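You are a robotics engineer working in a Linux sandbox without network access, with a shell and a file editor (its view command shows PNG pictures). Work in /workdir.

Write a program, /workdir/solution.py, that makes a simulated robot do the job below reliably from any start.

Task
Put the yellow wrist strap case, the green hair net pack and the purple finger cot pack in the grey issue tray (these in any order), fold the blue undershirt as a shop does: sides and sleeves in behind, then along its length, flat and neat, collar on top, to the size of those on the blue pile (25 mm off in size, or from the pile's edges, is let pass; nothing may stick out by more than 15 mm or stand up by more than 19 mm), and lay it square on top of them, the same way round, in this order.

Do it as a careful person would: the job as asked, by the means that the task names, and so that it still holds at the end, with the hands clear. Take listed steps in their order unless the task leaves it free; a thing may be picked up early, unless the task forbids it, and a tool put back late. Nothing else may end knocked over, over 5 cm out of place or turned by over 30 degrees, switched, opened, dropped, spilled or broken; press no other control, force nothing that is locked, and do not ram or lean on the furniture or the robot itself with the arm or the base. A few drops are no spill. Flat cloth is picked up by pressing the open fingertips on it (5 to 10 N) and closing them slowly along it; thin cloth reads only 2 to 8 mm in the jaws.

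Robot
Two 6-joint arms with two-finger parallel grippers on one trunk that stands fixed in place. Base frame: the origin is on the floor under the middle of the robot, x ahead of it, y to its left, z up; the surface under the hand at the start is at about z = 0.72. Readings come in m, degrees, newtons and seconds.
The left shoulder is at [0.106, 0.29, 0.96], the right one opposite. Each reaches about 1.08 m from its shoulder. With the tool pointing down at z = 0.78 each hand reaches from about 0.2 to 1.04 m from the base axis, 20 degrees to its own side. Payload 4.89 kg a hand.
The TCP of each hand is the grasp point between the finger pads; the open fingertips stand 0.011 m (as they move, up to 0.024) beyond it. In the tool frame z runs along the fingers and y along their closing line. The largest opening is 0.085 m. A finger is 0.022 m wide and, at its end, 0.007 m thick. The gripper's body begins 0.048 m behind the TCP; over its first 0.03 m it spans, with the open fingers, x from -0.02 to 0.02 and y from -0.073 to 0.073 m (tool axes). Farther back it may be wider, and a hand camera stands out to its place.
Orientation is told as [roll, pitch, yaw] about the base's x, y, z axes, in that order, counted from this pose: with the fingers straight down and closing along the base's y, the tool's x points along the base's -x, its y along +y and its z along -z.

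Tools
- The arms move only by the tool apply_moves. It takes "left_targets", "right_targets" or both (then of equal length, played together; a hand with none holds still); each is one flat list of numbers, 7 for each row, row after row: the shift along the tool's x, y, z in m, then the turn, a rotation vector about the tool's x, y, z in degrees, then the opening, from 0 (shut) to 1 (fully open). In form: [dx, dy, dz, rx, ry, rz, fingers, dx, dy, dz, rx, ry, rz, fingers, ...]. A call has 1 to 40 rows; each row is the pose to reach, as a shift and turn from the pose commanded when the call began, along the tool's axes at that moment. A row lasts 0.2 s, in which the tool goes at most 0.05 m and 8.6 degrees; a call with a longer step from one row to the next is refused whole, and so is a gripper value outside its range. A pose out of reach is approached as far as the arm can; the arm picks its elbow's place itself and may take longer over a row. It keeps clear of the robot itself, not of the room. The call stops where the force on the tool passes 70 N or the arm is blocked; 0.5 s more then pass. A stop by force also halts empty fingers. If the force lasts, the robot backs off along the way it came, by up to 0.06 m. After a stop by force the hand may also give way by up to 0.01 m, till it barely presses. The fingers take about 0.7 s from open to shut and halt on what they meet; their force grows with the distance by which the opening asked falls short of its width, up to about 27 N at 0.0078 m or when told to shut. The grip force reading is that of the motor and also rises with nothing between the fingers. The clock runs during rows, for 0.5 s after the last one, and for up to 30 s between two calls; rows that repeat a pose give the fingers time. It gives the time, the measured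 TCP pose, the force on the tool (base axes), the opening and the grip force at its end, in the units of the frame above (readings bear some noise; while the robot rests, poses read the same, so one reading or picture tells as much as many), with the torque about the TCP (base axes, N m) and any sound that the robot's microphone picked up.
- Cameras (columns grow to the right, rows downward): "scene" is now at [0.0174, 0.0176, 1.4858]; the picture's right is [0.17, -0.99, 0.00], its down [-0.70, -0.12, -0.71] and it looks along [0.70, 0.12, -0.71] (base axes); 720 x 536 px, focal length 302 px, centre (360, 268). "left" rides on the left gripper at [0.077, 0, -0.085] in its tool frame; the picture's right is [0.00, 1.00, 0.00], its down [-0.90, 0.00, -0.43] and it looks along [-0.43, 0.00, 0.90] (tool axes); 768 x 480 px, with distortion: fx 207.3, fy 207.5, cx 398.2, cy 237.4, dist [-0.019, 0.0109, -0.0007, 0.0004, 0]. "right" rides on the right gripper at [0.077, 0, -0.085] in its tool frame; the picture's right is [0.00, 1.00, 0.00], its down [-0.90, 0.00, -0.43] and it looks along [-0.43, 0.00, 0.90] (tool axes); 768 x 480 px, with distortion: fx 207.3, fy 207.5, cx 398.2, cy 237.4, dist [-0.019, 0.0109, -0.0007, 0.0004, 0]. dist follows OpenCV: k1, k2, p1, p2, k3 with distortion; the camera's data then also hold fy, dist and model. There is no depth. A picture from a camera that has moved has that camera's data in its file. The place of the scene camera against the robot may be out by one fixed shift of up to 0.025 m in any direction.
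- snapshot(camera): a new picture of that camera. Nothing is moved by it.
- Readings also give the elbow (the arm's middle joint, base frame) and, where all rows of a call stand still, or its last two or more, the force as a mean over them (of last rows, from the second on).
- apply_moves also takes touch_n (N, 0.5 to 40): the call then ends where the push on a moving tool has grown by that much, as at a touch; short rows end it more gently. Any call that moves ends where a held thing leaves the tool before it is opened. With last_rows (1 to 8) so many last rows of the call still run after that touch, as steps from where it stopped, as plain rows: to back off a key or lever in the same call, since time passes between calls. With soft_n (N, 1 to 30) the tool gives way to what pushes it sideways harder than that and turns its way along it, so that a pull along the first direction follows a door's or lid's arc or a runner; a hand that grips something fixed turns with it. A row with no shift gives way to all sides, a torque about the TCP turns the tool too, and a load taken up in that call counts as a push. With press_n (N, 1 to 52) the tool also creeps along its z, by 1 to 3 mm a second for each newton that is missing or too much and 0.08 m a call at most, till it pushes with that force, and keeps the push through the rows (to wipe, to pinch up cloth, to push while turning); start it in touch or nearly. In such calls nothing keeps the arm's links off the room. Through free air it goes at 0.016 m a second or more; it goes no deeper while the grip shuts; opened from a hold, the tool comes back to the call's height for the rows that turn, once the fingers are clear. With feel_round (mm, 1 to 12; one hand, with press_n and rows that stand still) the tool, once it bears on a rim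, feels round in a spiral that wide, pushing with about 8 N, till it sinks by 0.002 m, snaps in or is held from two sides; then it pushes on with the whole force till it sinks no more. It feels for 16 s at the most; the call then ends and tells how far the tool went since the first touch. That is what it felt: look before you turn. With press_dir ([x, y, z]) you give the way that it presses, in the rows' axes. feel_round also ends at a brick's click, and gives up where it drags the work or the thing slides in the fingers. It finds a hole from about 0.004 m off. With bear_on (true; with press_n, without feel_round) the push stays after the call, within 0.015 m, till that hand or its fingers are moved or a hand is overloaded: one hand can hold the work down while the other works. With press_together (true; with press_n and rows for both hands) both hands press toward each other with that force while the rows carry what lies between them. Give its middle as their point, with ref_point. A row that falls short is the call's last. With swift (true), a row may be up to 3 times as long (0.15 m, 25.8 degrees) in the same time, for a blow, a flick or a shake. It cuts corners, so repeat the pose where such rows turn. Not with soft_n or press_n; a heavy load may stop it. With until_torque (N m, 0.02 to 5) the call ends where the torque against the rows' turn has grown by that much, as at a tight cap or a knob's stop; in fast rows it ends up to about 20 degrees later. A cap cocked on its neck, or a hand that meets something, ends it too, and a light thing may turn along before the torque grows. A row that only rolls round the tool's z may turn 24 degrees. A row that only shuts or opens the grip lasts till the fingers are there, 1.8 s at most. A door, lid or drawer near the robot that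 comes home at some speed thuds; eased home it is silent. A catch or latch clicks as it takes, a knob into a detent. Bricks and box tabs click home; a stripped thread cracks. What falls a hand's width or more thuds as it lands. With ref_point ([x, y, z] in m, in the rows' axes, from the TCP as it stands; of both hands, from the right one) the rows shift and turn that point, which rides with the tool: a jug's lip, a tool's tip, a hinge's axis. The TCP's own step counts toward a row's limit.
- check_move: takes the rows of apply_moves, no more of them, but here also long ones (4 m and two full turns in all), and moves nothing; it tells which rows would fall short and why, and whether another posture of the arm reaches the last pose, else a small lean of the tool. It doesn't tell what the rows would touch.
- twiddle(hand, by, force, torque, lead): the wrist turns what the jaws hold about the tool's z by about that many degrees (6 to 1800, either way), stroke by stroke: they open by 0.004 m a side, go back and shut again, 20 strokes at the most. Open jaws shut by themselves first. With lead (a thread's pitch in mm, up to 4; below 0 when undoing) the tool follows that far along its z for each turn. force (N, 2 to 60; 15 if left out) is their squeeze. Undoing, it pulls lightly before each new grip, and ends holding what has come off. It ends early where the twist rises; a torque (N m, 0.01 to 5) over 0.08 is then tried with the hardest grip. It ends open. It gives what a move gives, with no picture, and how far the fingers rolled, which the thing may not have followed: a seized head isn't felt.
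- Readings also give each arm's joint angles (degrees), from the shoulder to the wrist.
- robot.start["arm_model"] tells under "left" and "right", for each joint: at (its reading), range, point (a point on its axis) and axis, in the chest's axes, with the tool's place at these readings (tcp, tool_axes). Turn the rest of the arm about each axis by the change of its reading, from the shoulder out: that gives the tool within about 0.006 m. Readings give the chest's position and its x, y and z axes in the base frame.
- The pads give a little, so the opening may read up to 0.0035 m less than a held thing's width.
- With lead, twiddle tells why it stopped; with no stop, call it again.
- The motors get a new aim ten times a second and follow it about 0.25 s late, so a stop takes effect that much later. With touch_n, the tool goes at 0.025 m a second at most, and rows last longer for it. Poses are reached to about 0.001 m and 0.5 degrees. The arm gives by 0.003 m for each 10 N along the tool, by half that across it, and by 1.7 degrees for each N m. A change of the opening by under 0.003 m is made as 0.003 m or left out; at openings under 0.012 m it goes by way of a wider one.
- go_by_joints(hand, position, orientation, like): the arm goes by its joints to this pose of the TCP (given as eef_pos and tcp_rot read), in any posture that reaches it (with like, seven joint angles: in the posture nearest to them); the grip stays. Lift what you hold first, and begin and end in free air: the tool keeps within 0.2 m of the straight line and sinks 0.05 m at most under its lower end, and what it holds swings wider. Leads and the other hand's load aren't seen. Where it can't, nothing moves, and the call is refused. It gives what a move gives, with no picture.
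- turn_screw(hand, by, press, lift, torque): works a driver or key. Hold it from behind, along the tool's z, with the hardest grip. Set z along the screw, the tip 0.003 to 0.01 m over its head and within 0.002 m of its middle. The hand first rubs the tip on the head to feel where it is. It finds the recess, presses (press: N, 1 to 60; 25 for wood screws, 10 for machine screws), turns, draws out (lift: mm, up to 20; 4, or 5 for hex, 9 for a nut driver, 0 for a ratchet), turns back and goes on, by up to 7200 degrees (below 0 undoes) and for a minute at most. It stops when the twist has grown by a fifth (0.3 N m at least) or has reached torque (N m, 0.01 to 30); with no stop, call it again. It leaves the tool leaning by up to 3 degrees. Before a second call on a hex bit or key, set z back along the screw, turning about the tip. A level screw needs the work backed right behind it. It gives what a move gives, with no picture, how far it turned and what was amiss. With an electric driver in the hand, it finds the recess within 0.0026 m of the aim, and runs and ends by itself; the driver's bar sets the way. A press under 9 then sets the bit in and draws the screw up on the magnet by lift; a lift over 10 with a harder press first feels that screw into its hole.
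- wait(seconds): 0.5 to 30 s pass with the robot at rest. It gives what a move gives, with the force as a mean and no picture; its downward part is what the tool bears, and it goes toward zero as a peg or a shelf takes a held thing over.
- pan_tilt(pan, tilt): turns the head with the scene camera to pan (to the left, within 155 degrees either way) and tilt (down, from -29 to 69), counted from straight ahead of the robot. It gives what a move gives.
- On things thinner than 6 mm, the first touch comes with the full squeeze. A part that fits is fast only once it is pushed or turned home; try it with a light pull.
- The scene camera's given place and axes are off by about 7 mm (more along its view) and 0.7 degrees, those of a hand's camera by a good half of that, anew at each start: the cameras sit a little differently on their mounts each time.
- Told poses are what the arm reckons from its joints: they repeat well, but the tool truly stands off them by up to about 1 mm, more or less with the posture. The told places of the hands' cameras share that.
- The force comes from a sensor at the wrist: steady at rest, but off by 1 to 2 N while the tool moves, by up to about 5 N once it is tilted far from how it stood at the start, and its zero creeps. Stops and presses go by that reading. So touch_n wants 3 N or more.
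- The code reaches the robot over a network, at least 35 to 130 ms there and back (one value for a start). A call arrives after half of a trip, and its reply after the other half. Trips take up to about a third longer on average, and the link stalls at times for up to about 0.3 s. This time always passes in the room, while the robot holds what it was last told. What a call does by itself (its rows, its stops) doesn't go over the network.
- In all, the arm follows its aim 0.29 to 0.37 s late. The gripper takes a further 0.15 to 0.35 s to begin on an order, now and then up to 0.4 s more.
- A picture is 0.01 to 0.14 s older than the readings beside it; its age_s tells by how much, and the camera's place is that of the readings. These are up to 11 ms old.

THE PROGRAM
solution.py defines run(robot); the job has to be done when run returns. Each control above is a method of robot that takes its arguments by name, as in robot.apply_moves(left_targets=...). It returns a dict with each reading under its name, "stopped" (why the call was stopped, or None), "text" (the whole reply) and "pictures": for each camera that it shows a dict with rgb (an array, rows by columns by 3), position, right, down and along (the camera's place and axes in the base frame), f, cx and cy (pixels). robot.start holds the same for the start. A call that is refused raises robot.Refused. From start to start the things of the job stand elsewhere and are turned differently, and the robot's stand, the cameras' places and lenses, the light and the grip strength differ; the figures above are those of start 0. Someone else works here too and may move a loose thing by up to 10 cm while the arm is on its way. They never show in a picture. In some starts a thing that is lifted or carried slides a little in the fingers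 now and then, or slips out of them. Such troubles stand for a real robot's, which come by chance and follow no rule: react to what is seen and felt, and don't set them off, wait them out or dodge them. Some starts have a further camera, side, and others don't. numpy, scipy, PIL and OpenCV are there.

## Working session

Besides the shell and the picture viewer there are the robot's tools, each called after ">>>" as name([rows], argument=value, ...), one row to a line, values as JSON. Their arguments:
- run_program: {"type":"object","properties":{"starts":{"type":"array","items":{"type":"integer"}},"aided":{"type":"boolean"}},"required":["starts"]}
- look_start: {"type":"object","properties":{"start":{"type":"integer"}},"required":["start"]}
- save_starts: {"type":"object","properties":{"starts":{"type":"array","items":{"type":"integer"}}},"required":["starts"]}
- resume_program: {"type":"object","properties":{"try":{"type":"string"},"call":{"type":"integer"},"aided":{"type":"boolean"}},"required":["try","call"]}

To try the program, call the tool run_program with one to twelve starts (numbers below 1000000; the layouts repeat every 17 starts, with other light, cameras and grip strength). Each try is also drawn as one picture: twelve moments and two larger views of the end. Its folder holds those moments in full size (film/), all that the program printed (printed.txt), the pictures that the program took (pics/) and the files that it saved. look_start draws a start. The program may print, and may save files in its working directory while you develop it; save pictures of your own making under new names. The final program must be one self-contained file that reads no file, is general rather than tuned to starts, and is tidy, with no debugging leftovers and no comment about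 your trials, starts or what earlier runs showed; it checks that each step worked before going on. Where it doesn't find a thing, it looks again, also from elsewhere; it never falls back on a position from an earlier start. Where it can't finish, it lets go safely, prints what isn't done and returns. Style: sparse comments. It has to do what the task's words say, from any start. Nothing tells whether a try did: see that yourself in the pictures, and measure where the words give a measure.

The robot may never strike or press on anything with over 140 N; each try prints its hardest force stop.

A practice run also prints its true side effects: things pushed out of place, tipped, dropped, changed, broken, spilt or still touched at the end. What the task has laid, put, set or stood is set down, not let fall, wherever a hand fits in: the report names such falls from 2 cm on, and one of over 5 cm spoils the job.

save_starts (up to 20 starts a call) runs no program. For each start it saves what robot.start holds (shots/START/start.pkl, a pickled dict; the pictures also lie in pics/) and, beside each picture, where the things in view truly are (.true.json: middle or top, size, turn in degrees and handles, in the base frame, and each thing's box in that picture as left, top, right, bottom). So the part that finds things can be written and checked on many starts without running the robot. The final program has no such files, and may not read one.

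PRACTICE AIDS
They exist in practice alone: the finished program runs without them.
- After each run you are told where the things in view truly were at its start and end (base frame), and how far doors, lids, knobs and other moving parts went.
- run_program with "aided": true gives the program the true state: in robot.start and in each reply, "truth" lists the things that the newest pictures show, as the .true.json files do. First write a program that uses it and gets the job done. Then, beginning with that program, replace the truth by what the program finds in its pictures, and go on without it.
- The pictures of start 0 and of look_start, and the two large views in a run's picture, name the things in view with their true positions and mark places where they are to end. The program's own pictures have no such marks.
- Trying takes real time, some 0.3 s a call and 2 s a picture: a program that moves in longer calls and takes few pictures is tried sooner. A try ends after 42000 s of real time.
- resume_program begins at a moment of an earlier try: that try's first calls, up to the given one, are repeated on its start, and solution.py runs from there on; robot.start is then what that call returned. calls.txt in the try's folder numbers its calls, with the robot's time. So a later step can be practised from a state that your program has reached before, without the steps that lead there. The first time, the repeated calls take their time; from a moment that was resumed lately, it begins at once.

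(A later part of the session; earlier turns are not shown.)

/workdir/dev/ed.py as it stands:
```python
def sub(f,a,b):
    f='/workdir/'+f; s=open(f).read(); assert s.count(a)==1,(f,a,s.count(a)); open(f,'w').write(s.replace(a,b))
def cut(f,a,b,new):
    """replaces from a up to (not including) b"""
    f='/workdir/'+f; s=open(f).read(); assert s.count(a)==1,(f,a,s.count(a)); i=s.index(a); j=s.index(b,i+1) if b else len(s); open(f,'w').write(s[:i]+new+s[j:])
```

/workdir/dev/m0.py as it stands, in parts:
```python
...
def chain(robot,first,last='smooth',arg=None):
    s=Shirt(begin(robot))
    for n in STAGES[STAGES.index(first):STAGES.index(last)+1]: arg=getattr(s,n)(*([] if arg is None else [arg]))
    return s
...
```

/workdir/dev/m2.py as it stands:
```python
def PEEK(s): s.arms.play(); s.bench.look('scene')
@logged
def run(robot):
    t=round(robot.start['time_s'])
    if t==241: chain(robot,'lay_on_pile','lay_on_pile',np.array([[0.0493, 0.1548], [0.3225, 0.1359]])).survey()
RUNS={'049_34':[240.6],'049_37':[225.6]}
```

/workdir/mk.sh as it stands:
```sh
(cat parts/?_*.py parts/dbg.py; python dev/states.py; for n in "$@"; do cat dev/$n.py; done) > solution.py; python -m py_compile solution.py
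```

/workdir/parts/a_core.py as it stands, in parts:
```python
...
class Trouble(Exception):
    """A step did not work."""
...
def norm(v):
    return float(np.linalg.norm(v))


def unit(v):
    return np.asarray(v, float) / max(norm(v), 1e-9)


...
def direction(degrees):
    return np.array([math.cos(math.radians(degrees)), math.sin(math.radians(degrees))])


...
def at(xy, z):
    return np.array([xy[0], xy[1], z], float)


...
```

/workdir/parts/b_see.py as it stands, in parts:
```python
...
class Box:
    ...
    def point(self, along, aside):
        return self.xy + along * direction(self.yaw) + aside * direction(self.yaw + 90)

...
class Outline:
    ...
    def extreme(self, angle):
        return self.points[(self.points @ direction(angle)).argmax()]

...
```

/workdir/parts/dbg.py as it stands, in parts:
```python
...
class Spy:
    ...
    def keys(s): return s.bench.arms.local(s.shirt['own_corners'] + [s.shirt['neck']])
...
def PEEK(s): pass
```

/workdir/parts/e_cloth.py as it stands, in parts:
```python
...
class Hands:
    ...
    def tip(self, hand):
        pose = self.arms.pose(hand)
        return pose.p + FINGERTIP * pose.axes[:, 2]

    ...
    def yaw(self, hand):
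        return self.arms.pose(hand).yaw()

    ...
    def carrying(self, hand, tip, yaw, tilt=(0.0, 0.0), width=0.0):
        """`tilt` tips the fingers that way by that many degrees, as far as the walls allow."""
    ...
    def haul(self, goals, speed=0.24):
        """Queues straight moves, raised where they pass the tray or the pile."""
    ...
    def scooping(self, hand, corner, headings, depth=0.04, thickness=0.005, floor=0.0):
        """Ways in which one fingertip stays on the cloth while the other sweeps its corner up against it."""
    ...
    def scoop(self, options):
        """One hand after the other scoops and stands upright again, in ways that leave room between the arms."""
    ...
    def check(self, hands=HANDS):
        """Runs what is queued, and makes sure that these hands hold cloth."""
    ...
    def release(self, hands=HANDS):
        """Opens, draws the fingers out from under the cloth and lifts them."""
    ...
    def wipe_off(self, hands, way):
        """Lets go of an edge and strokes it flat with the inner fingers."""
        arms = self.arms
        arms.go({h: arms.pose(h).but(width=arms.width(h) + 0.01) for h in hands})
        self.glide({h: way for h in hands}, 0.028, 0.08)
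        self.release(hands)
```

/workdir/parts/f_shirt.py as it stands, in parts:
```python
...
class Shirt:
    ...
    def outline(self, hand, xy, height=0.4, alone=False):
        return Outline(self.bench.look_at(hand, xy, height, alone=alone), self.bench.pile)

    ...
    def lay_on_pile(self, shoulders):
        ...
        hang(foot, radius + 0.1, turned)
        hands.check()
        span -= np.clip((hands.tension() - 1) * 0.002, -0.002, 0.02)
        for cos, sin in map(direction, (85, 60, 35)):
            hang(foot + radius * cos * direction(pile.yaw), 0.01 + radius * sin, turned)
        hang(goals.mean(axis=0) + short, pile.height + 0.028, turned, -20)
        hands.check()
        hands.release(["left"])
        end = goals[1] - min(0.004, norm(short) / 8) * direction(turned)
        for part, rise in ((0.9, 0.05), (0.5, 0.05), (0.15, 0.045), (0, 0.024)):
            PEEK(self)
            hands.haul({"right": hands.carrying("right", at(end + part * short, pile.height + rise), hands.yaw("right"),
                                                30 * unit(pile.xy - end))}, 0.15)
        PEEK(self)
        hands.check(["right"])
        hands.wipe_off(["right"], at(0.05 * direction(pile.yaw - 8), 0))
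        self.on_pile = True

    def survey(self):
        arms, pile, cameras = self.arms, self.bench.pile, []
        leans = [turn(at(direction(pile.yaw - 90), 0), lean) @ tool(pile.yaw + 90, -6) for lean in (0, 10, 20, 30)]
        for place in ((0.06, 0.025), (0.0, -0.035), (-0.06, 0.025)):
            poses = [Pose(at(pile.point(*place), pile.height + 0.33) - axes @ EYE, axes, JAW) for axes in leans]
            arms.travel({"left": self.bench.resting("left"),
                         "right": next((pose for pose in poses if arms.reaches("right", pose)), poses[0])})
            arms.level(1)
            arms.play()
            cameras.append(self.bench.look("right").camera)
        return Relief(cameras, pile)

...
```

```bash
cd /workdir/dev && cat pv.py sho.py lib.py | head -120; cat ../runs/054_start34/log.txt 2>/dev/null | cut -c1-260 || ls ../runs/054_start34
```

```text
"""pv.py run: log, and the scene pictures around the pile"""
from lib import *
import re
r=sys.argv[1]; print(re.sub(r'\[\[.*\]\] top','top',re.sub(r'\[\d+s t=([\d.]+)\]','','\n'.join(l for l in open(rundir(r)+'/log.txt').read().split('\n') if l.count('w0.08')<2))).replace(', ',',').replace('0.','.'))
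ims=[]
for f in snaps(r):
    c=getcam(f); p=c.b.pile
    if c.name=='scene': v=View(c,x=(p.xy[0]-0.38,p.xy[0]+0.26),y=(p.xy[1]-0.28,p.xy[1]+0.42),floor=p.height); ims.append(show(v,[p.corners()],c.tag))
import subprocess; subprocess.run(['python','fin.py',r]); 
if ims:
    mont(ims,'/workdir/v/b.png',5,scale=0.85); a,b=[cv2.imread(f'/workdir/v/{n}.png') for n in 'ab']; w=max(a.shape[1],b.shape[1]); cv2.imwrite('/workdir/v/a.png',np.vstack([np.pad(i,((0,0),(0,w-i.shape[1]),(0,0))) for i in (b,a)]))
from kin import *
for s in range(17):
    d=LAY[s]; b=restore(Bench.__new__(Bench),Dummy(start(s)),d); a=b.arms; H=Hands(a); p=b.pile; out=[]
    g=p.point(0.13,0.115)
    for ang in (-32,-50,-70,-90):
        out.append(next((round(k,2) for k in np.arange(0,0.6,0.01) if H.carrying('left',at(g-k*direction(p.yaw+ang)-0.03*direction(p.yaw+90),0.09),p.yaw+90)),None))
    lean=lambda q: q and round(math.degrees(math.acos(-q.axes[2,2])))
    print(s,'yaw %d'%p.yaw,'base',a.base['left'][:2].round(2),'short',*out,'lean near-left',lean(H.carrying('left',at(p.point(-0.14,0.11),0.08),p.yaw)),'mid-left',lean(H.carrying('left',at(p.point(0,0.125),0.06),p.yaw)),'right side',lean(H.carrying('right',at(p.point(0,-0.16),0.01),p.yaw+90)),'far',lean(H.carrying('right',at(p.point(0.2,0),0.01),p.yaw)))
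import glob,pickle,json,time,sys
from mont import mont
exec(''.join(open(f).read() for f in sorted(glob.glob('/workdir/parts/?_*.py'))))
def start(s): return pickle.load(open(f'/workdir/shots/{s}/start.pkl','rb'))
def truth(s): return {t['name']:t for c in ('left','right','scene') for t in json.load(open(f'/workdir/shots/{s}/pics/000_{c}.true.json'))['things']}
def R(st): return type('R',(),{'start':st})
def show(v,polys=(),label='',mask=None,scale=1,pts=()):
    im=(v.rgb*190).clip(0,255).astype(np.uint8)[...,::-1].copy(); im[~v.seen]=im[~v.seen]//2+np.uint8([0,0,50])
    if mask is not None: im[mask&grown(~mask,1)]=(0,255,255)
    im=cv2.resize(im,None,fx=scale,fy=scale,interpolation=cv2.INTER_AREA if scale<1 else cv2.INTER_CUBIC); c=lambda p:((((np.array(p)-v.corner)/v.step+0.5)*scale-0.5)*8).astype(np.int32)
    for p in polys: cv2.polylines(im,[c(p)],True,(0,0,255),1,cv2.LINE_AA,3)
    for p in pts: cv2.circle(im,tuple(c(p[:2]).tolist()),24,(0,200,0),-1,cv2.LINE_AA,3)
    im=im.transpose(1,0,2)[::-1,::-1].copy()
    for i,l in enumerate(str(label).split('\n')): cv2.putText(im,l,(4,16+16*i),0,0.5,(0,255,255),1)
    return im
exec(open('/workdir/parts/dbg.py').read())
def rundir(r): return sorted(glob.glob(f'/workdir/runs/{r}*'))[-1] if '_' not in str(r) else '/workdir/runs/'+r.replace('_','_start')
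def snaps(r): return sorted(glob.glob(rundir(r)+'/v???.pkl'))
def getcam(f):
    if isinstance(f,tuple): f=f'{rundir(f[0])}/v{f[1]:03d}.pkl'
    d=pickle.load(open(f,'rb')); b=restore(Bench.__new__(Bench),R(d['reading']),d); p=dict(d['pic'],rgb=cv2.imread(f[:-3]+'png')[...,::-1])
    c=Camera(b.arms,d['name'],p,*b.mount.get(d['name'],())); c.b=b; c.d=d; c.T={t['name']:t for t in d['truth'] or []}; c.tag=f.split('/')[-2].replace('start','')+' '+f[-7:-4]
    t=c.T.get('blue undershirt'); c.keys=b.arms.local(t['own_corners']+[t['neck']]) if t else []; return c
STAGE lay_on_pile t 240.6 [[0.0493, 0.1548], [0.3225, 0.1359]]
#1 [5s t=242.8] 7 |l [0.05,0.329,0.331] F[0.6,-0.2,-0.1] w0.0847 |r [0.318,-0.503,0.371] F[0.8,1.2,-0.7] w0.0847 
  snap v001 right [[0.21, 0.118, 0.012], [0.12, 0.162, 0.012], [0.245, 0.04, 0.014], [0.092, 0.057, 0.005], [0.193, 0.167, 0.002]] top 0.766 ('pile', [0.336, -0.503], -108.0)
#2 [8s t=245.7] 4 |l [0.171,0.005,0.33] F[0.4,-0.4,-0.1] w0.0847 |r [0.039,-0.562,0.331] F[0.7,0.3,0.1] w0.0847 
  snap v002 left [[0.21, 0.118, 0.012], [0.12, 0.162, 0.012], [0.245, 0.04, 0.014], [0.092, 0.057, 0.005], [0.193, 0.167, 0.002]] top 0.766 ('pile', [0.336, -0.503], -108.0)
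#3 [53s t=251.4] 19 |l [0.301,0.12,0.029] F[-0.4,1.3,5.6] w0.011 |r [0.069,0.15,0.097] F[0.7,1.4,-0.3] w0.0608 
#4 [132s t=256.3] 17 |l [0.3,0.105,0.038] F[-0.5,-0.4,5.0] w0.0103 |r [0.071,0.133,0.029] F[2.4,2.4,4.6] w0.0099 
#5 [226s t=262.2] 25 |l [0.058,-0.176,0.398] F[0.4,-2.9,-1.3] w0.0103 |r [-0.006,-0.377,0.399] F[-0.1,3.0,-0.2] w0.0087 
#6 [276s t=265.2] 11 |l [0.314,-0.26,0.102] F[0.0,-2.9,-0.3] w0.0099 |r [0.275,-0.466,0.11] F[-1.2,1.4,0.9] w0.0087 
#7 [337s t=268.6] 5 |l [0.289,-0.231,0.184] F[0.7,-1.0,-1.4] w0.0353 |r [0.274,-0.466,0.11] F[-1.3,-0.3,0.8] w0.0087 
  snap v003 scene [[0.369, -0.342, 0.057], [0.3, -0.451, 0.093], [0.196, -0.338, 0.025], [0.164, -0.35, 0.041], [0.326, -0.36, 0.069]] top 0.841 ('pile', [0.336, -0.503], -108.0)
#8 [361s t=269.9] 2 |r [0.284,-0.5,0.131] F[-2.8,0.9,0.2] w0.0087 
  snap v004 scene [[0.385, -0.373, 0.056], [0.316, -0.475, 0.115], [0.189, -0.341, 0.04], [0.17, -0.361, 0.059], [0.34, -0.387, 0.076]] top 0.861 ('pile', [0.336, -0.503], -108.0)
#9 [391s t=271.6] 3 |r [0.337,-0.565,0.131] F[-1.2,2.0,-0.3] w0.0087 
  snap v005 scene [[0.419, -0.418, 0.071], [0.37, -0.541, 0.119], [0.23, -0.406, 0.064], [0.217, -0.431, 0.081], [0.384, -0.447, 0.083]] top 0.861 ('pile', [0.344, -0.513], -106.0)
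#10 [425s t=273.4] 4 |r [0.377,-0.62,0.127] F[0.0,2.4,-0.7] w0.0087 
  snap v006 scene [[0.466, -0.473, 0.064], [0.415, -0.596, 0.121], [0.278, -0.474, 0.064], [0.27, -0.497, 0.084], [0.43, -0.504, 0.084]] top 0.854 ('pile', [0.358, -0.527], -103.0)
#11 [456s t=275.0] 3 |r [0.393,-0.643,0.105] F[-0.6,2.9,0.5] w0.0087 
  snap v007 scene [[0.485, -0.493, 0.061], [0.434, -0.621, 0.103], [0.296, -0.497, 0.064], [0.29, -0.52, 0.083], [0.451, -0.527, 0.073]] top 0.835 ('pile', [0.358, -0.527], -103.0)
#12 [509s t=279.8] 16 |l [0.049,0.33,0.33] F[0.3,-0.1,0.0] w0.0851 |r [0.444,-0.442,0.303] F[1.2,0.6,-0.2] w0.0847 
  snap v008 right [[0.485, -0.493, 0.061], [0.458, -0.618, 0.078], [0.296, -0.496, 0.064], [0.289, -0.519, 0.084], [0.452, -0.525, 0.066]] top 0.828 ('pile', [0.358, -0.527], -103.0)
#13 [511s t=281.3] 3 |l [0.049,0.329,0.33] F[0.5,-0.7,0.3] w0.0851 |r [0.339,-0.472,0.297] F[-0.3,-0.4,0.3] w0.0847 
  snap v009 right [[0.485, -0.493, 0.061], [0.458, -0.618, 0.078], [0.296, -0.496, 0.064], [0.289, -0.519, 0.084], [0.452, -0.525, 0.066]] top 0.828 ('pile', [0.358, -0.527], -103.0)
#14 [512s t=282.8] 2 |l [0.05,0.329,0.33] F[0.4,-0.6,0.3] w0.0851 |r [0.3,-0.395,0.296] F[0.0,-0.2,-0.7] w0.0847 
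  snap v010 right [[0.485, -0.493, 0.061], [0.458, -0.618, 0.078], [0.296, -0.496, 0.064], [0.289, -0.519, 0.084], [0.452, -0.525, 0.066]] top 0.828 ('pile', [0.358, -0.527], -103.0)
SURVEY 10
```

```bash
cd /workdir/dev && cat kin.py fake.py ed.py states.py; ls ../runs/054_start34
```

```text
"""kin.py [layouts] [first stage]: the shirt's moves on a kinematic dummy with recorded outlines"""
from lib import *
import os,copy,traceback
LAY=pickle.load(open('layouts.pkl','rb')); TD=TOOL_DOWN
class Dummy:
    def __init__(s,st): s.start=s.l=dict(st,stopped=None)
    def apply_moves(s,**kw):
        l=dict(s.l)
        for h in HANDS:
            if h+'_targets' in kw:
                q=np.array(kw[h+'_targets'][-7:]); n=len(kw[h+'_targets'])//7; A=Rotation.from_euler('xyz',l[h+'_tcp_rot'],degrees=True).as_matrix()@TD
                if 'touch_n' in kw: q[:3]*=0.6
                l[h+'_eef_pos']=l[h+'_eef_pos']+A@q[:3]; l[h+'_tcp_rot']=Rotation.from_matrix(A@Rotation.from_rotvec(q[3:6],degrees=True).as_matrix()@TD).as_euler('xyz',degrees=True)
                l[h+'_gripper_width']=round(max(q[6]*0.085,0.009),4); l[h+'_wrist_force']=np.array([0,0,8.])
        l['time_s']=round(l['time_s']+0.5+0.2*n,1); s.l=l; return l
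REC={}
def rec(k):
    if k not in REC: c=getcam(('038_18',k)); REC[k]=View(c),c.b.pile
    return REC[k]
def moved(k,d,cut=None):
    v,p=rec(k); v=copy.copy(v)
    if cut is not None: v.cool=np.where(v.grid[...,1]<cut,0,v.cool)
    v.cool=np.where(v.covered_by(p,0.02),0,v.cool); d=np.float32(d); v.grid=v.grid+d; v.corner=v.corner+d; v.eye=v.eye+at(d,0); return v
exec(open('m0.py').read().split('def chain')[0])
if __name__=='__main__':
  for s in eval(sys.argv[1]) if sys.argv[1:] else range(17):
    d=LAY[s]; b=restore(Bench.__new__(Bench),Dummy(start(s)),d); a=b.arms; b.tray=Packs(b).parking(); a.travel({h:b.resting(h) for h in HANDS}); a.play(); S=Shirt(b); out=[]; open('log.txt','w')
    def look(name,**w):
        dy=[0,S.mid_y-0.011]; r=name=='right'
        if 'shift' in sys._getframe(1).f_locals: S.shift=-max(0,sys._getframe(1).f_locals['shift'])
        return {'trail':lambda:moved(22,d['heap']-LAY[1]['heap']),'take_diagonal':lambda:moved(25-r,dy),'take_neck':lambda:moved(25,dy),'fold_far_side':lambda:moved(26+r,dy),'fold_near_side':lambda:moved(28+r,dy),'fold_length':lambda:moved(30+r,[0,dy[1]+getattr(S,'shift',0)]),'lay_on_pile':lambda:moved(30,[0,dy[1]+getattr(S,'shift',0)],0.015)}[n]()
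    b.look=look; b.measure_pile=lambda:None; arg=None; t0=time.time()
    for n in STAGES[STAGES.index((sys.argv+['trail']*2)[2] if len(sys.argv)>2 else 'trail'):-1]:
        try: arg=getattr(S,n)(*(['left',120] if n=='trail' else [] if arg is None else [arg])); a.play()
        except Trouble as e:
            out.append((n,[f'{q.name}:{q.lineno-OFF}' if q.name in STAGES else q.name for OFF in [sum(len(open(f).readlines()) for f in sorted(glob.glob('/workdir/parts/[a-e]_*.py')))] for q in traceback.extract_tb(e.__traceback__)[1:4]],str(e)[:45],open('log.txt').read().split('] ',1)[-1].replace('array','').replace(' ','').strip())); open('log.txt','w')
            if n in('fold_length','lay_on_pile'): break
            b.robot.l=dict(start(s),stopped=None); a.reading=b.robot.l; a.queue={h:[] for h in HANDS}; a.set_frame(a.origin,a.frame)
    print(s,'mid %.2f'%S.mid_y,'t',a.reading['time_s'],'cpu %.0f'%(time.time()-t0),*out)
"""Stand-in robot with the real API around the stand-in cloth."""
import numpy as np, cv2, pickle, math, copy
from scipy.spatial.transform import Rotation as Rot
from cloth import *
from mont import mont
core={}; exec(open('/workdir/dev/core_old.py').read(),core)
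turn,tool,tip_drop,UP,TD=[core[k] for k in('turn','tool','tip_drop','UP','TOOL_DOWN')]
HS=('left','right'); I3=np.eye(3)
# table edge x, table left y, table yaw, pile x, y, yaw
LAY={0:(.55,.57,0,.86,-.49,-18),1:(.50,.56,0,.85,-.51,-1),2:(.55,.6,0,.80,-.41,-11),3:(.49,.55,0,.81,-.55,-2),4:(.435,.6,0,.745,-.50,-3),5:(.45,.58,0,.73,-.38,-7),6:(.46,.62,0,.82,-.41,3),7:(.49,.55,0,.73,-.47,0),
8:(.44,.62,0,.78,-.45,-17),9:(.49,.59,0,.78,-.46,-17),10:(.44,.6,0,.72,-.55,4),11:(.43,.58,0,.73,-.44,15),12:(.52,.6,0,.80,-.56,15),13:(.72,.07,-45,.2,-.93,-45),14:(.83,.03,-45,.33,-.95,-45),15:(.44,.61,0,.70,-.39,10),16:(.45,.64,0,.79,-.36,-18)}
class Refused(Exception): pass
def bar(a,b,r,n=8):
    z=core['unit'](b-a); x=core['unit'](np.cross(z,[0.3,0.5,0.81])); y=np.cross(z,x); t=np.arange(n+1)*2*np.pi/n; o=r*(np.cos(t)[:,None]*x+np.sin(t)[:,None]*y)
    A,B=a+o,b+o; return np.vstack([np.stack(q,1) for q in((A[:-1],A[1:],B[1:]),(A[:-1],B[1:],B[:-1]),(A[:-1],A[1:],A[1:]*0+a-z*r*.6),(B[:-1],B[1:],B[1:]*0+b+z*r*.6))])
class Fake:
    Refused=Refused
    def __init__(s,lay=4,mu_t=0.5,mu_p=0.6,verbose=False,**kw):
        kw={'sp':0.018,'bend':0.012,'h':0.0018,**kw}; s.cl=Cloth(**kw); s.verbose=verbose; s.ims=[]; s.notes=[]; s.t=0; s.calls=0
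        st=pickle.load(open(f'/workdir/shots/{lay}/start.pkl','rb')); s.cams={k:{a:b for a,b in v.items() if a!='rgb'} for k,v in st['pictures'].items()}
        s.kin=core['Arms'](type('R',(),{'start':st})); s.st={k:v for k,v in st.items() if k!='pictures'}
        s.cmd={h:s.kin.measured(h) for h in HS}; s.act={h:s.cmd[h].but() for h in HS}; s.grip={h:None for h in HS}; s.F={h:np.zeros(3) for h in HS}; s.head=(0,40)
        ex,ly,ty,px,py,pa=LAY[lay]; R=turn(UP,ty); c=np.array([ex,ly,0.7075])+R@[0.4,-0.7,0]; s.edge=ex
        s.cl.box(0,c,R,[0.396,0.696,0.0085],mu_t,0.005); s.things=[(box_tris(c,R,[0.4,0.7,0.0125],0.2),(175,172,165)),(box_tris([0.3,0,-0.01],I3,[1.2,1.5,0.01],0.2),(60,100,70))]
        s.pile=(np.array([px,py,0.7495]),turn(UP,pa)); s.cl.box(1,*s.pile,[0.157,0.127,0.0215],mu_p,0.009); s.things+=[(box_tris(*s.pile,[0.165,0.135,0.0295]),(92,128,170)),(box_tris(s.pile[0]+s.pile[1]@[0.02,0,0.0295],s.pile[1],[0.013,0.06,0.0003]),(55,75,110))]
        import json; tr=[t for t in json.load(open(f'/workdir/shots/{lay}/pics/000_scene.true.json'))['things'] if t['name']=='tray'][0]
        s.tray=(np.array(tr['top'][:2]+[0.7375]),turn(UP,tr['yaw'])); s.cl.box(2,*s.tray,[0.067,0.102,0.0145],0.4,0.004); s.things+=[(box_tris(*s.tray,[0.07,0.105,0.0175]),(95,95,100))]
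        s.flat([0.8,0.02],180,1); s.start=s.reply(); s.film=None
    def flat(s,c,head,up):
        cl=s.cl; a=np.r_[core['direction'](head),0]; b=np.cross(UP,a)*up
        cl.set(np.r_[c,0.7835]+np.outer(0.3175-cl.UV[:,1],a)+np.outer(cl.UV[:,0],b)+np.outer(0.001*cl.side*up,UP))
    def save(s,f): pickle.dump((s.cl.e['X'],s.cl.e['V'],s.cl.e['BP'],{h:vars(s.cmd[h]) for h in HS},s.grip,s.t),open(f,'wb'))
    def load(s,f):
        e=s.cl.e; e['X'][:],e['V'][:],e['BP'][:],c,s.grip,s.t=pickle.load(open(f,'rb')); s.cl.Xb+=9
        s.cmd={h:core['Pose'](**c[h]) for h in HS}; s.act={h:s.cmd[h].but() for h in HS}; s.repin(); s.start=s.reply()
    def shift(s,R,c0,c1):
        e=s.cl.e; s.cl.set((s.cl.x-c0)@R.T+c1); e['BP'][:,:3]=e['BP'][:,:3]@R.T
    def uv(s,u,v):
        d=np.linalg.norm(s.cl.UV-[u,v],axis=1); k=np.argsort(d)[:3]; w=1/(d[k]+1e-4)**2; return w@s.cl.x[k]/w.sum()
    def floor(s,p):
        q=(p-s.pile[0])@s.pile[1]; return np.where((abs(q[...,0])<0.165)&(abs(q[...,1])<0.135),0.779,0.72)
    def repin(s): s.cl.pin(np.concatenate([np.zeros(0,int)]+[s.grip[h]['i'] for h in HS if s.grip[h]]))
    def width(s,h): g=s.grip[h]; return max(s.act[h].width,g['w'] if g else 0)
    def reply(s,stopped=None):
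        r=dict(s.st); r.update(stopped=stopped,text='',pictures={},time_s=round(s.t,1))
        for h in HS:
            a=s.act[h]; r.update({h+'_eef_pos':a.p.round(4).tolist(),h+'_tcp_rot':Rot.from_matrix(a.axes@TD).as_euler('xyz',degrees=True).tolist(),h+'_wrist_force':s.F[h].round(1).tolist(),h+'_gripper_width':round(s.width(h),4),h+'_finger_force':20.0*(a.width<0.002)})
        return r
    def tick(s,aim):
        cl=s.cl; DT=0.02; tg=[]; x=cl.x
        for h in HS:
            a=s.act[h]; w0=a.width; n=a.toward(aim[h],DT/0.16); n.width=w0+np.clip(aim[h].width-w0,-0.12*DT,0.12*DT); g=s.grip[h]
            pen=float(s.floor(n.p))+0.002-(aim[h].p[2]-tip_drop(n.axes,n.width)); low=float(s.floor(n.p))+0.001+tip_drop(n.axes,n.width)
            fz=max(pen,0)*3300*(n.p[2]<low+0.002); n.p[2]=max(n.p[2],low); s.act[h]=n; F=np.array([0,0,fz]); tip=tip_drop(TD,n.width)
            if g is None and n.width<w0 and w0<0.07 and s.closing[h]:
                q=(x-n.p)@n.axes; zt=n.p[2]-tip_drop(n.axes,n.width); nz=n.axes[2]
                if zt-float(s.floor(n.p))<0.04:
                    c=n.p+n.axes[:,2]*tip-n.axes[:,0]*0.011*np.clip(nz[0]*8,-1,1); ey=core['unit'](n.axes[:,1]*[1,1,0]); ex=np.cross(ey,-UP); A=np.stack([ex,ey,-UP],1); d=(x-c)@A
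                    m=(abs(d[:,0])<0.0125)&(abs(d[:,1])<w0/2+0.002)&(x[:,2]>zt-0.004)&(x[:,2]<zt+0.06)
                else: c=n.p+n.axes[:,2]*tip; A=n.axes; d=(x-c)@A; m=(abs(d[:,0])<0.014)&(abs(d[:,1])<w0/2)&(d[:,2]<0)&(d[:,2]>-0.045)
                o=s.grip[core['OTHER'][h]]
                if o: m[o['i']]=False
                if m.any():
                    d=d[m]; e=d.copy()
                    if zt-float(s.floor(n.p))<0.04:
                        lo,hi=d[:,1].min()>-w0/2+0.011,d[:,1].max()<w0/2-0.011; e[:,1]*=0.55; e[:,2]-=(w0/2-abs(d[:,1])).clip(0)*0.8
                    g=s.grip[h]=dict(i=np.where(m)[0],a=q[m],b=(c+e@A.T-n.p)@n.axes,w0=w0,w=min(0.0006*m.sum()+0.001,0.012),shut=False); s.repin()
                    if s.verbose: print('   grip',h,cl.UV[m].round(2).tolist()[::max(1,m.sum()//5)])
                s.closing[h]=False
            if g and n.width>w0 and n.width>g['w']+0.004: g=s.grip[h]=None; s.repin()
            if g:
                f=np.clip(1-n.width/g['w0'],0,1); tg.append(n.p+(g['a']+(g['b']-g['a'])*f)@n.axes.T)
                if 'e' not in g: k=np.isin(cl.E,g['i']); g['e']=np.where(k.sum(1)==1)[0]; g['s']=np.where(k[g['e'],0],1,-1)
                r=x[cl.E[g['e'],1]]-x[cl.E[g['e'],0]]; d=1-cl.e['L'][g['e']]/np.linalg.norm(r,axis=1); F=F+(r*(np.maximum(d,0.03*d)*g['s'])[:,None]).sum(0)*cl.m/cl.e['DT']**2
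            s.F[h]+=(F-s.F[h])*0.3
            if g and np.linalg.norm(s.F[h]-[0,0,fz])>s.peak and fz==0 and n.width==0: s.peak=np.linalg.norm(s.F[h])
        if s.awake or tg:
            p0=x[cl.pinned]; tg=np.vstack(tg) if tg else p0
            for k in range(4): cl.step(p0+(tg-p0)*(k+1)/4)
            s.awake=75 if len(p0) else s.awake-1
        s.t+=DT
        if s.film and int(s.t/s.film+1e-6)>int((s.t-DT)/s.film+1e-6): s.snap()
    awake=75; peak=0; closing={h:False for h in HS}
    def wait(s,seconds):
        for k in range(round(seconds/0.02)): s.tick(s.cmd)
        return s.reply()
    def clear(s,P):
        L={h:s.kin.links(h,P[h].p,P[h].axes) for h in HS}
        for h in HS:
            if L[h] is None: s.note(f'REACH {h} {P[h].p.round(2)}'); return
        d=s.kin.gap(P)
        if d<0.02: s.note(f'CLASH {d:.3f} {P["left"].p.round(2)} {P["right"].p.round(2)}')
        for h in HS:
            q=s.kin.balls(h,P[h])[30:90]
            if (q[:,2]-q[:,3]-0.005<s.floor(q[:,:3])).any(): s.note(f'LOW {h} {P[h].p.round(2)}')
    def note(s,t):
        if not s.notes or s.notes[-1][0]!=s.calls: s.notes.append((s.calls,t)); print(f'  !! call {s.calls} t={s.t:.0f}',t)
    def apply_moves(s,left_targets=None,right_targets=None,touch_n=None,swift=False,**kw):
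        s.calls+=1; rows={h:np.reshape(t,(-1,7)) for h,t in zip(HS,(left_targets,right_targets)) if t is not None}; n=len(next(iter(rows.values()))); base=dict(s.cmd); F0={h:s.F[h].copy() for h in HS}; stop=None; s.peak=0
        assert n<=40; s.closing={h:False for h in HS}
        for k in range(n):
            prev=dict(s.cmd); nxt=dict(prev); dur=0.2
            for h,r in rows.items():
                b=base[h]; q=nxt[h]=core['Pose'](b.p+b.axes@r[k,:3],b.axes@Rot.from_rotvec(r[k,3:6],degrees=True).as_matrix(),r[k,6]*0.085); d=np.linalg.norm(q.p-prev[h].p); an=np.linalg.norm(prev[h].turn_to(q))
                if d>0.05*(1+2*swift)+1e-4 or an>8.6*(1+2*swift): raise Refused(f'step {d} {an}')
                if touch_n: dur=max(dur,d/0.025)
                if d<0.003 and an<1: dur=max(dur,abs(q.width-s.act[h].width)/0.12+0.3*(abs(q.width-prev[h].width)>0.002))
                if q.width<prev[h].width-1e-4 and r[k:k+5,6].min()==0: s.closing[h]=True
            s.clear(nxt); m=round(dur/0.02)
            for j in range(m):
                s.cmd={h:prev[h].toward(nxt[h],(j+1)/m).but(width=nxt[h].width) if h in rows else prev[h] for h in HS}; s.tick(s.cmd)
                if touch_n and any(np.linalg.norm(s.F[h]-F0[h])>touch_n for h in rows): stop='the force on the tool changed by as much as was asked'; break
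            if stop: break
        s.wait(0.6)
        if s.peak>5: s.note(f'PULL {s.peak:.1f}')
        if s.verbose: print(f'#{s.calls} t={s.t:.1f} {n}',*[f'|{h[0]} {s.act[h].p.round(3)} F{s.F[h].round(1)} w{s.width(h):.4f}' for h in rows],stop or '')
        return s.reply(stop)
    def pan_tilt(s,pan,tilt): s.head=(pan,tilt); return s.wait(1.2)
    def arms(s):
        out=[]
        for h in HS:
            a=s.act[h]; L=s.kin.links(h,a.p,a.axes); P=lambda *v:a.p+a.axes@v
            if L is not None: out+=[(bar(L[i],L[i+1],r),c) for i,r,c in zip(range(6),(.06,.055,.058,.04,.042,.042),[(120,170,205),(215,215,215)]*2+[(120,170,205)]*2)]
            out+=[(bar(P(0,0,-0.28),P(0,0,-0.09),0.04),(60,60,60)),(box_tris(P(0,0,-0.063),a.axes,[0.02,0.035+a.width*.45,0.02]),(25,25,25))]+[(box_tris(P(0,sg*(s.width(h)/2+0.004),-0.015),a.axes,[0.011,0.004,0.035]),(25,25,25)) for sg in(1,-1)]
        return out
    def snapshot(s,camera):
        c=dict(s.cams[camera]); c.pop('dist',None); c.pop('fy',None)
        if camera=='scene': R=turn(UP,s.head[0])@turn([0,1,0],s.head[1]); c.update(right=-R[:,1],down=-R[:,2],along=R[:,0],position=np.array(c['position'])); W,H=720,536
        else: a=s.act[camera]; c.update(position=a.p+a.axes@[0.077,0,-0.085],right=a.axes[:,1],down=a.axes@[-0.903,0,-0.43],along=a.axes@[-0.43,0,0.903]); W,H=768,480
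        im=render(s.cl,s.things+s.arms(),c,W,H); c['rgb']=(cv2.GaussianBlur(im,(0,0),0.7)+np.random.normal(0,2,im.shape)).clip(0,255).astype(np.uint8)
        s.wait(0.1); return dict(pictures={camera:c},stopped=None,text='',truth=[dict(name='blue undershirt',own_corners=[s.uv(*p).round(3).tolist() for p in((.226,.633),(-.226,.633),(.33,.2),(-.33,.2))],neck=s.uv(0,.025).round(3).tolist(),top_z=round(float(s.cl.x[:,2].max()),3))])
    def snap(s,label='',eye=(-0.1,0.5,1.5),c=(0.7,-0.1,0.9),f=420):
        al=core['unit'](np.subtract(c,eye)); ri=core['unit'](np.cross(al,UP)); th=[(box_tris(s.act[h].p-s.act[h].axes[:,2]*0.03,s.act[h].axes,[0.011,0.006,0.05]),(200,40,40) if h=='right' else (40,160,40)) for h in HS]
        im=render(s.cl,s.things[:1]+[(s.things[2][0],(150,150,100))]+s.things[4:]+th,dict(position=np.array(eye),right=ri,down=np.cross(al,ri),along=al,f=f,cx=160,cy=150),320,300).clip(0,255).astype(np.uint8)[...,::-1].copy()
        cv2.putText(im,f'{s.t:.1f} {label}',(3,14),0,0.45,(0,0,200),1); s.ims.append(im)
    def top(s,label='',span=None):
        x=s.cl.x; c=(x.min(0)+x.max(0))/2; span=span or max(0.45,np.ptp(x[:,:2],axis=0).max()+0.06); cam=dict(position=c+[0,0,5],right=np.array([0,-1,0]),down=np.array([-1,0,0]),along=-UP,f=300/span*5,cx=160,cy=150)
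        im=render(s.cl,s.things[:1]+[(s.things[2][0],(150,150,100))]+s.things[4:],cam,320,300); ID,_,_,Z=raster(x[s.cl.T],cam,320,300); m=ID>=0; z=c[2]+5-1/Z[m]; k=((z-np.median(z))/0.019).clip(-1,1.2)
        im[m]+=np.stack([k.clip(0)**2*110+k*15,k*25,k*15-k.clip(0)**2*90],1); im=im.clip(0,255).astype(np.uint8)[...,::-1].copy()
        for i,l in enumerate(f'{s.t:.0f} {label}'.split('\n')): cv2.putText(im,l,(3,14+14*i),0,0.42,(0,0,160),1)
        s.ims.append(im)
    def score(s):
        x=s.cl.x; q=(x-s.pile[0])@s.pile[1]; lo,hi=q.min(0),q.max(0); c=(x.min(0)+x.max(0))/2
        ID,_,_,Z=raster(x[s.cl.T],dict(position=c+[0,0,5],right=np.array([0,-1,0]),down=np.array([-1,0,0]),along=-UP,f=2500,cx=160,cy=150),320,300); z=5-1/Z[ID>=0]
        return dict(near=-lo[0]-0.165,far=hi[0]-0.165,left=hi[1]-0.135,right=-lo[1]-0.135,up=z.max()-np.median(z),fill=(ID>=0).sum()*4e-6/np.prod((hi-lo)[:2])/10)
    def out(s,f='/workdir/v/a.png',cols=5): mont(s.ims,f,cols)
def fmt(d): return ' '.join(f'{k[0]}{v*1000:.0f}' for k,v in d.items())
def sub(f,a,b):
    f='/workdir/'+f; s=open(f).read(); assert s.count(a)==1,(f,a,s.count(a)); open(f,'w').write(s.replace(a,b))
def cut(f,a,b,new):
    """replaces from a up to (not including) b"""
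    f='/workdir/'+f; s=open(f).read(); assert s.count(a)==1,(f,a,s.count(a)); i=s.index(a); j=s.index(b,i+1) if b else len(s); open(f,'w').write(s[:i]+new+s[j:])
import glob,os,re
want=re.search(r'RUNS=(.*)',open('/workdir/dev/m2.py').read()); S={}
for r,ts in (eval(want.group(1)) if want else {}).items():
    for l in open('/workdir/runs/'+r.replace('_','_start')+'/log.txt'):
        if l.startswith('STATE'): S.update({t:eval(l[6:]) for t in ts})
print('STATES =',S)
calls.txt
film
film.png
log.txt
pics
printed.txt
solution.py
v001.pkl
v001.png
v002.pkl
v002.png
v003.pkl
v003.png
v004.pkl
v004.png
v005.pkl
v005.png
v006.pkl
v006.png
v007.pkl
v007.png
v008.pkl
v008.png
v009.pkl
v009.png
v010.pkl
v010.png
```

```bash
cd /workdir/dev && sed -i 's/math.acos(-q.axes\[2,2\])/math.acos(min(1,-q.axes[2,2]))/' sho.py && python sho.py; python pv.py 054_34 | tail -5; for r in 043_start17 045_start17 042_start29; do echo $r; grep -o "('pile'.*" ../runs/$r/log.txt | uniq; done
```

```text
0 yaw -19 base [-0.49  0.42] short 0.24 0.28 0.41 None lean near-left 45 mid-left None right side 0 far 30
1 yaw -1 base [-0.44  0.42] short 0.2 0.2 0.23 0.34 lean near-left 45 mid-left None right side 3 far 27
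2 yaw -13 base [-0.5   0.42] short 0.13 0.14 0.18 0.43 lean near-left 12 mid-left 48 right side 0 far 15
3 yaw 0 base [-0.44  0.42] short 0.19 0.18 0.2 0.27 lean near-left 45 mid-left None right side 18 far 15
4 yaw -2 base [-0.4   0.42] short 0.11 0.11 0.13 0.17 lean near-left 21 mid-left 48 right side 15 far 0
5 yaw -5 base [-0.4   0.42] short 0.02 0.02 0.03 0.04 lean near-left 0 mid-left 15 right side 0 far 0
6 yaw 2 base [-0.4   0.42] short 0.09 0.08 0.1 0.13 lean near-left 12 mid-left 36 right side 0 far 15
7 yaw 0 base [-0.45  0.42] short 0.06 0.06 0.06 0.08 lean near-left 9 mid-left 27 right side 0 far 0
8 yaw -18 base [-0.4   0.42] short 0.13 0.15 0.2 None lean near-left 15 mid-left 57 right side 0 far 6
9 yaw -17 base [-0.44  0.42] short 0.15 0.17 0.22 None lean near-left 18 mid-left None right side 0 far 9
10 yaw 6 base [-0.4   0.42] short 0.11 0.1 0.11 0.13 lean near-left 30 mid-left 54 right side 45 far 0
11 yaw 16 base [-0.4   0.42] short 0.0 0.0 0.0 0.0 lean near-left 12 mid-left 18 right side 0 far 0
12 yaw 17 base [-0.44  0.42] short 0.15 0.13 0.13 0.14 lean near-left None mid-left None right side 21 far 6
13 yaw -4 base [-0.72  0.34] short 0.35 0.38 0.52 None lean near-left None mid-left None right side 12 far 0
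14 yaw 4 base [-0.82  0.34] short 0.4 0.41 0.5 None lean near-left None mid-left None right side 36 far 0
15 yaw 11 base [-0.4   0.42] short 0.0 0.0 0.0 0.0 lean near-left 0 mid-left 6 right side 0 far 0
16 yaw -16 base [-0.4   0.42] short 0.08 0.09 0.12 0.25 lean near-left 0 mid-left 30 right side 0 far 6
  snap v008 right top .828 ('pile',[.358,-.527],-103.0)
  snap v009 right top .828 ('pile',[.358,-.527],-103.0)
  snap v010 right top .828 ('pile',[.358,-.527],-103.0)
SURVEY 10

043_start17
045_start17
042_start29
```

View /workdir/v/a.png

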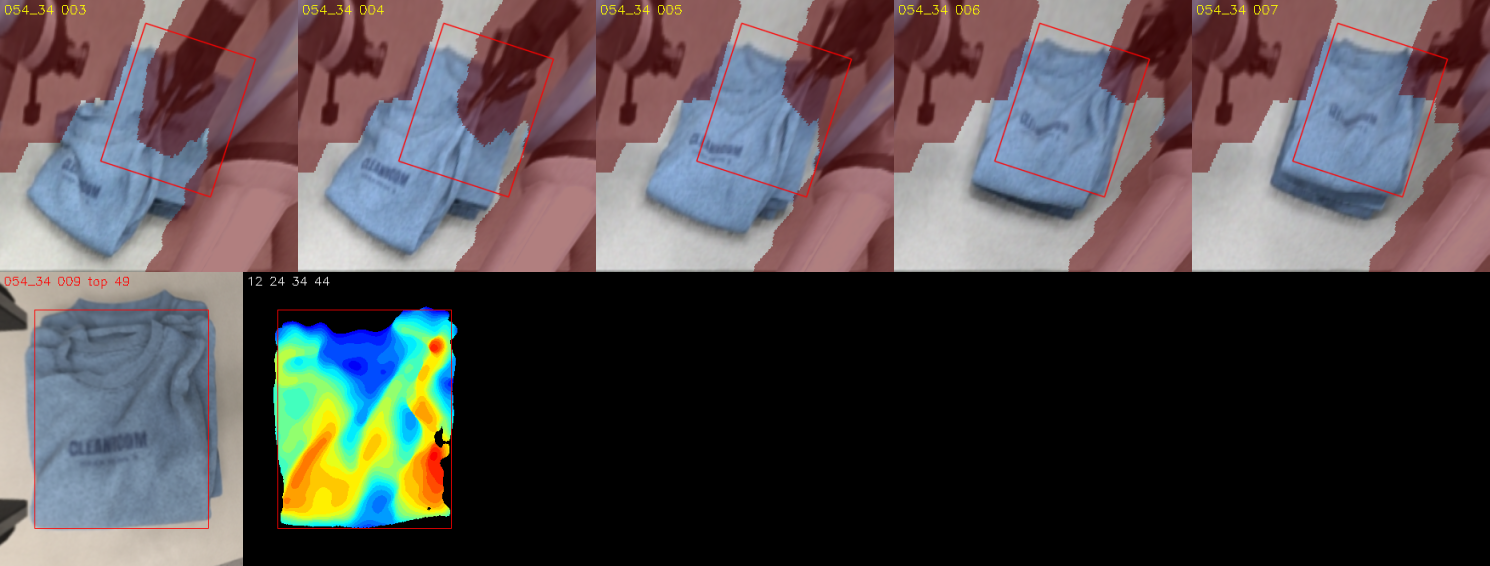

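```bash
cd /workdir/dev && cat > /tmp/e.py <<'EOF'
from ed import *
cut('parts/f_shirt.py','''        end = goals[1] - min(0.004''','''    def survey(self):''','''        self.draw_onto_pile(goals[1], pile.point(0.012 - packet.length / 2, packet.width / 2 - 0.008), short)
        self.on_pile = True

    def take_tail(self, near, goal):
        """The left hand takes the packet's trailing corner; gives the place where the hand has to bring it."""
        hands, inward = self.hands, self.bench.pile.yaw - 45
        corner = self.outline("left", near, 0.33).extreme(inward + 180)
        if corner[0] < 0.02 or not hands.carrying("left", at(goal + 0.035 * direction(inward), 0.08), inward + 90):
            raise Trouble("the trailing corner is out of reach")
        hands.scoop({"left": hands.scooping("left", corner, [inward], 0.032, 0.018)})
        return goal + hands.tip("left")[:2] - corner

    def draw_onto_pile(self, shoulder, tail, short):
        """Draws the packet the rest of the way by its shoulder; on a long way its trailing corner is lifted too."""
        hands, pile = self.hands, self.bench.pile
        goals = {"right": shoulder}

        def tow(rest):
            hands.haul({h: hands.carrying(h, at(xy + rest, pile.height + 0.022), hands.yaw(h), 30 * unit(pile.xy - xy))
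                        for h, xy in goals.items()}, 0.15)
            hands.check(["right"])
            PEEK(self)

        if norm(short) > 0.115:
            short = unit(short) * min(norm(short), 0.16)
            tow(short)
            with contextlib.suppress(Trouble):
                goals["left"] = self.take_tail(tail + short, tail)
            tow(0.8 * short)
        tow(0)
        hands.release(goals.keys() - {"right"})
        hands.wipe_off(["right"], at(0.05 * direction(pile.yaw - 8), 0))

''')
EOF
python /tmp/e.py 2>&1 || PYTHONPATH=. python /tmp/e.py; cd .. && sh mk.sh m0 m2 && echo ok
```

```text
Traceback (most recent call last):
  File "/tmp/e.py", line 1, in <module>
    from ed import *
ModuleNotFoundError: No module named 'ed'
ok
```

```bash
cd /workdir/dev && grep -n "take_tail" ../solution.py | head; cp ed.py /tmp/ed.py
```

```text
1500:    def take_tail(self, near, goal):
1524:                goals["left"] = self.take_tail(tail + short, tail)
```

>>> resume_program(try="049_start34", call=142, aided=true)

```text
start 34: the program ran to its end; ended at 285 s after 23 calls; force stops 0; side effects: none; picture: runs/055_start34/film.png
truly, at the start (base frame, m): yellow wrist strap case middle [0.855, 0.353, 0.733], turned -100.0 degrees; tray top [1.048, 0.251, 0.724], turned -70.0 degrees; green hair net pack middle [0.752, 0.376, 0.735], turned -115.0 degrees; purple finger cot pack middle [0.655, 0.399, 0.735], turned -97.0 degrees; blue undershirt middle [0.743, -0.088, 0.759], its own corners (two of the hem, then the upper outer ends) [[0.633, -0.015, 0.722], [0.703, -0.058, 0.722], [0.714, -0.151, 0.721], [0.696, 0.049, 0.721]], the middle of its top edge [0.858, -0.127, 0.722], 14% lying open
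truly, at the end (base frame, m): yellow wrist strap case middle [1.113, 0.425, 0.737], turned -177.0 degrees; tray top [1.163, 0.422, 0.724], turned -90.0 degrees; green hair net pack middle [1.207, 0.445, 0.739], turned 180.0 degrees; purple finger cot pack middle [1.209, 0.384, 0.739], turned 176.0 degrees; blue undershirt middle [0.86, -0.492, 0.792], its own corners (two of the hem, then the upper outer ends) [[1.035, -0.504, 0.78], [1.011, -0.611, 0.787], [0.869, -0.471, 0.784], [0.847, -0.526, 0.792]], the middle of its top edge [1.003, -0.522, 0.786], 26% lying open; folded blue undershirt middle [0.901, -0.517, 0.769], turned -106.0 degrees; folded blue undershirt middle [0.903, -0.506, 0.749], turned -107.0 degrees; folded blue undershirt middle [0.898, -0.496, 0.729], turned -109.0 degrees
wall 00:29:54
```

```bash
cd /workdir/dev && python pv.py 055_34 | cut -c1-200
```

```text
055_34 9 out near,right / far,left [[-4.0, 3.0], [-12.0, 4.0]] 1.5s
STAGE lay_on_pile t 24.6 [[.0493,.1548],[.3225,.1359]]
  snap v001 right top .766 ('pile',[.336,-.503],-108.0)
  snap v002 left top .766 ('pile',[.336,-.503],-108.0)
#3  19 |l [.301,.119,.029] F[-.7,1.0,5.4] w.0106 |r [.069,.149,.097] F[1.2,.9,-.2] w.0608 
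#4  17 |l [.299,.104,.038] F[-.4,-.7,4.9] w.0103 |r [.071,.133,.029] F[1.8,2.2,5.9] w.0087 
#5  25 |l [.057,-.177,.399] F[-.6,-2.4,-.9] w.0103 |r [-.006,-.377,.399] F[-.2,2.6,-.9] w.008 
#6  11 |l [.314,-.261,.101] F[.1,-3.2,-1.0] w.0099 |r [.274,-.467,.109] F[-1.5,1.0,-.4] w.0076 
#7  8 |l [.289,-.232,.184] F[.6,-1.0,-1.0] w.0353 |r [.309,-.525,.103] F[-2.6,1.1,.0] w.0076 
  snap v003 scene top .833 ('pile',[.345,-.513],-106.0)
#8  4 |l [.088,-.205,.259] F[.7,-.2,.1] w.0851 |r [.309,-.525,.102] F[-2.6,1.6,-.1] w.0076 
  snap v004 left top .833 ('pile',[.345,-.513],-106.0)
#9  14 |l [.196,-.219,.028] F[-.5,-.3,2.9] w.0068 |r [.309,-.525,.102] F[-3.0,1.1,.0] w.0076 
#10  6 |l [.143,-.244,.1] F[.9,-.7,-1.1] w.0061 |r [.328,-.549,.103] F[-2.0,1.9,.0] w.0076 
  snap v005 scene top .833 ('pile',[.346,-.515],-106.0)
#11  6 |l [.222,-.338,.098] F[.7,-1.3,.4] w.0061 |r [.395,-.641,.103] F[-.2,4.1,.5] w.0076 
  snap v006 scene top .827 ('pile',[.348,-.517],-106.0)
  snap v007 right top .827 ('pile',[.348,-.517],-106.0)
  snap v008 right top .827 ('pile',[.348,-.517],-106.0)
  snap v009 right top .827 ('pile',[.348,-.517],-106.0)
SURVEY 9
```

View /workdir/v/a.png

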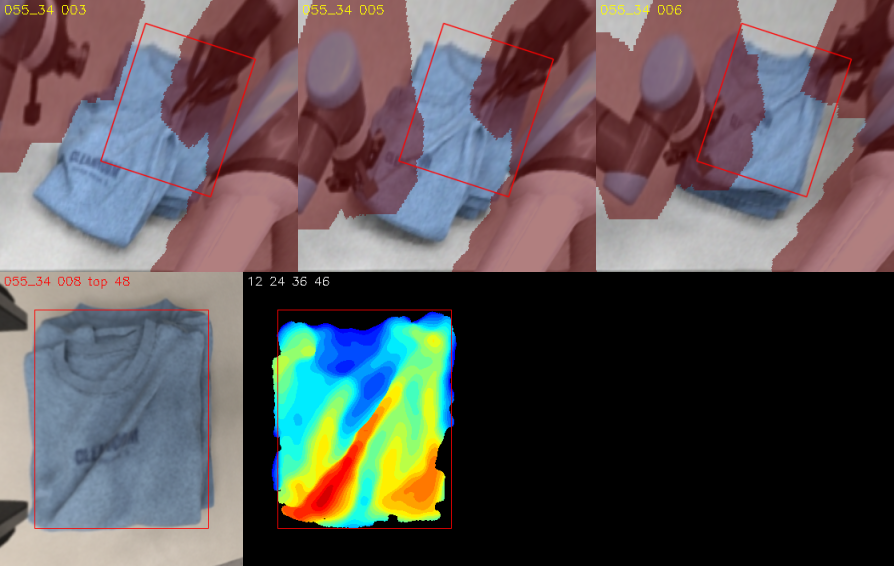

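```bash
cd /workdir/dev && cat > /tmp/e.py <<'EOF'
from ed import *
sub('parts/f_shirt.py','''            hands.haul({h: hands.carrying(h, at(xy + rest, pile.height + 0.022), hands.yaw(h), 30 * unit(pile.xy - xy))
                        for h, xy in goals.items()}, 0.15)
''','''            hands.haul({h: hands.carrying(h, at(xy + rest, pile.height + rise), hands.yaw(h), tilt * unit(pile.xy - xy))
                        for (h, xy), rise, tilt in zip(goals.items(), (0.02, 0.01), (30, 50))}, 0.15)
''')
sub('parts/f_shirt.py','''            short = unit(short) * min(norm(short), 0.16)
''','''            short = unit(short) * np.clip((0.02 - tail[0]) / unit(short)[0], 0.115, norm(short))
''')
sub('dev/m2.py',"chain(robot,'lay_on_pile','lay_on_pile',np.array([[0.0493, 0.1548], [0.3225, 0.1359]])).survey()","chain(robot,'lay_on_pile','smooth',np.array([[0.0493, 0.1548], [0.3225, 0.1359]]))")
EOF
python /tmp/e.py; cd .. && sh mk.sh m0 m2 && echo ok
```

```text
ok
```

>>> resume_program(try="049_start34", call=142, aided=true)

```text
start 34: the program ran to its end; ended at 304 s after 30 calls; force stops 0; side effects: none; picture: runs/056_start34/film.png
truly, at the start (base frame, m): yellow wrist strap case middle [0.855, 0.353, 0.733], turned -100.0 degrees; tray top [1.048, 0.251, 0.724], turned -70.0 degrees; green hair net pack middle [0.752, 0.376, 0.735], turned -115.0 degrees; purple finger cot pack middle [0.655, 0.399, 0.735], turned -97.0 degrees; blue undershirt middle [0.743, -0.088, 0.759], its own corners (two of the hem, then the upper outer ends) [[0.633, -0.015, 0.722], [0.703, -0.058, 0.722], [0.714, -0.151, 0.721], [0.696, 0.049, 0.721]], the middle of its top edge [0.858, -0.127, 0.722], 14% lying open
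truly, at the end (base frame, m): yellow wrist strap case middle [1.113, 0.425, 0.737], turned -177.0 degrees; tray top [1.163, 0.422, 0.724], turned -90.0 degrees; green hair net pack middle [1.207, 0.445, 0.739], turned 180.0 degrees; purple finger cot pack middle [1.209, 0.384, 0.739], turned 176.0 degrees; blue undershirt middle [0.844, -0.487, 0.774], its own corners (two of the hem, then the upper outer ends) [[1.016, -0.488, 0.787], [0.996, -0.605, 0.8], [0.837, -0.476, 0.784], [0.808, -0.511, 0.791]], the middle of its top edge [0.973, -0.508, 0.8], 23% lying open; folded blue undershirt middle [0.953, -0.578, 0.769], turned -107.0 degrees; folded blue undershirt middle [0.966, -0.58, 0.749], turned -106.0 degrees; folded blue undershirt middle [0.961, -0.57, 0.729], turned -108.0 degrees
wall 00:42:08
```

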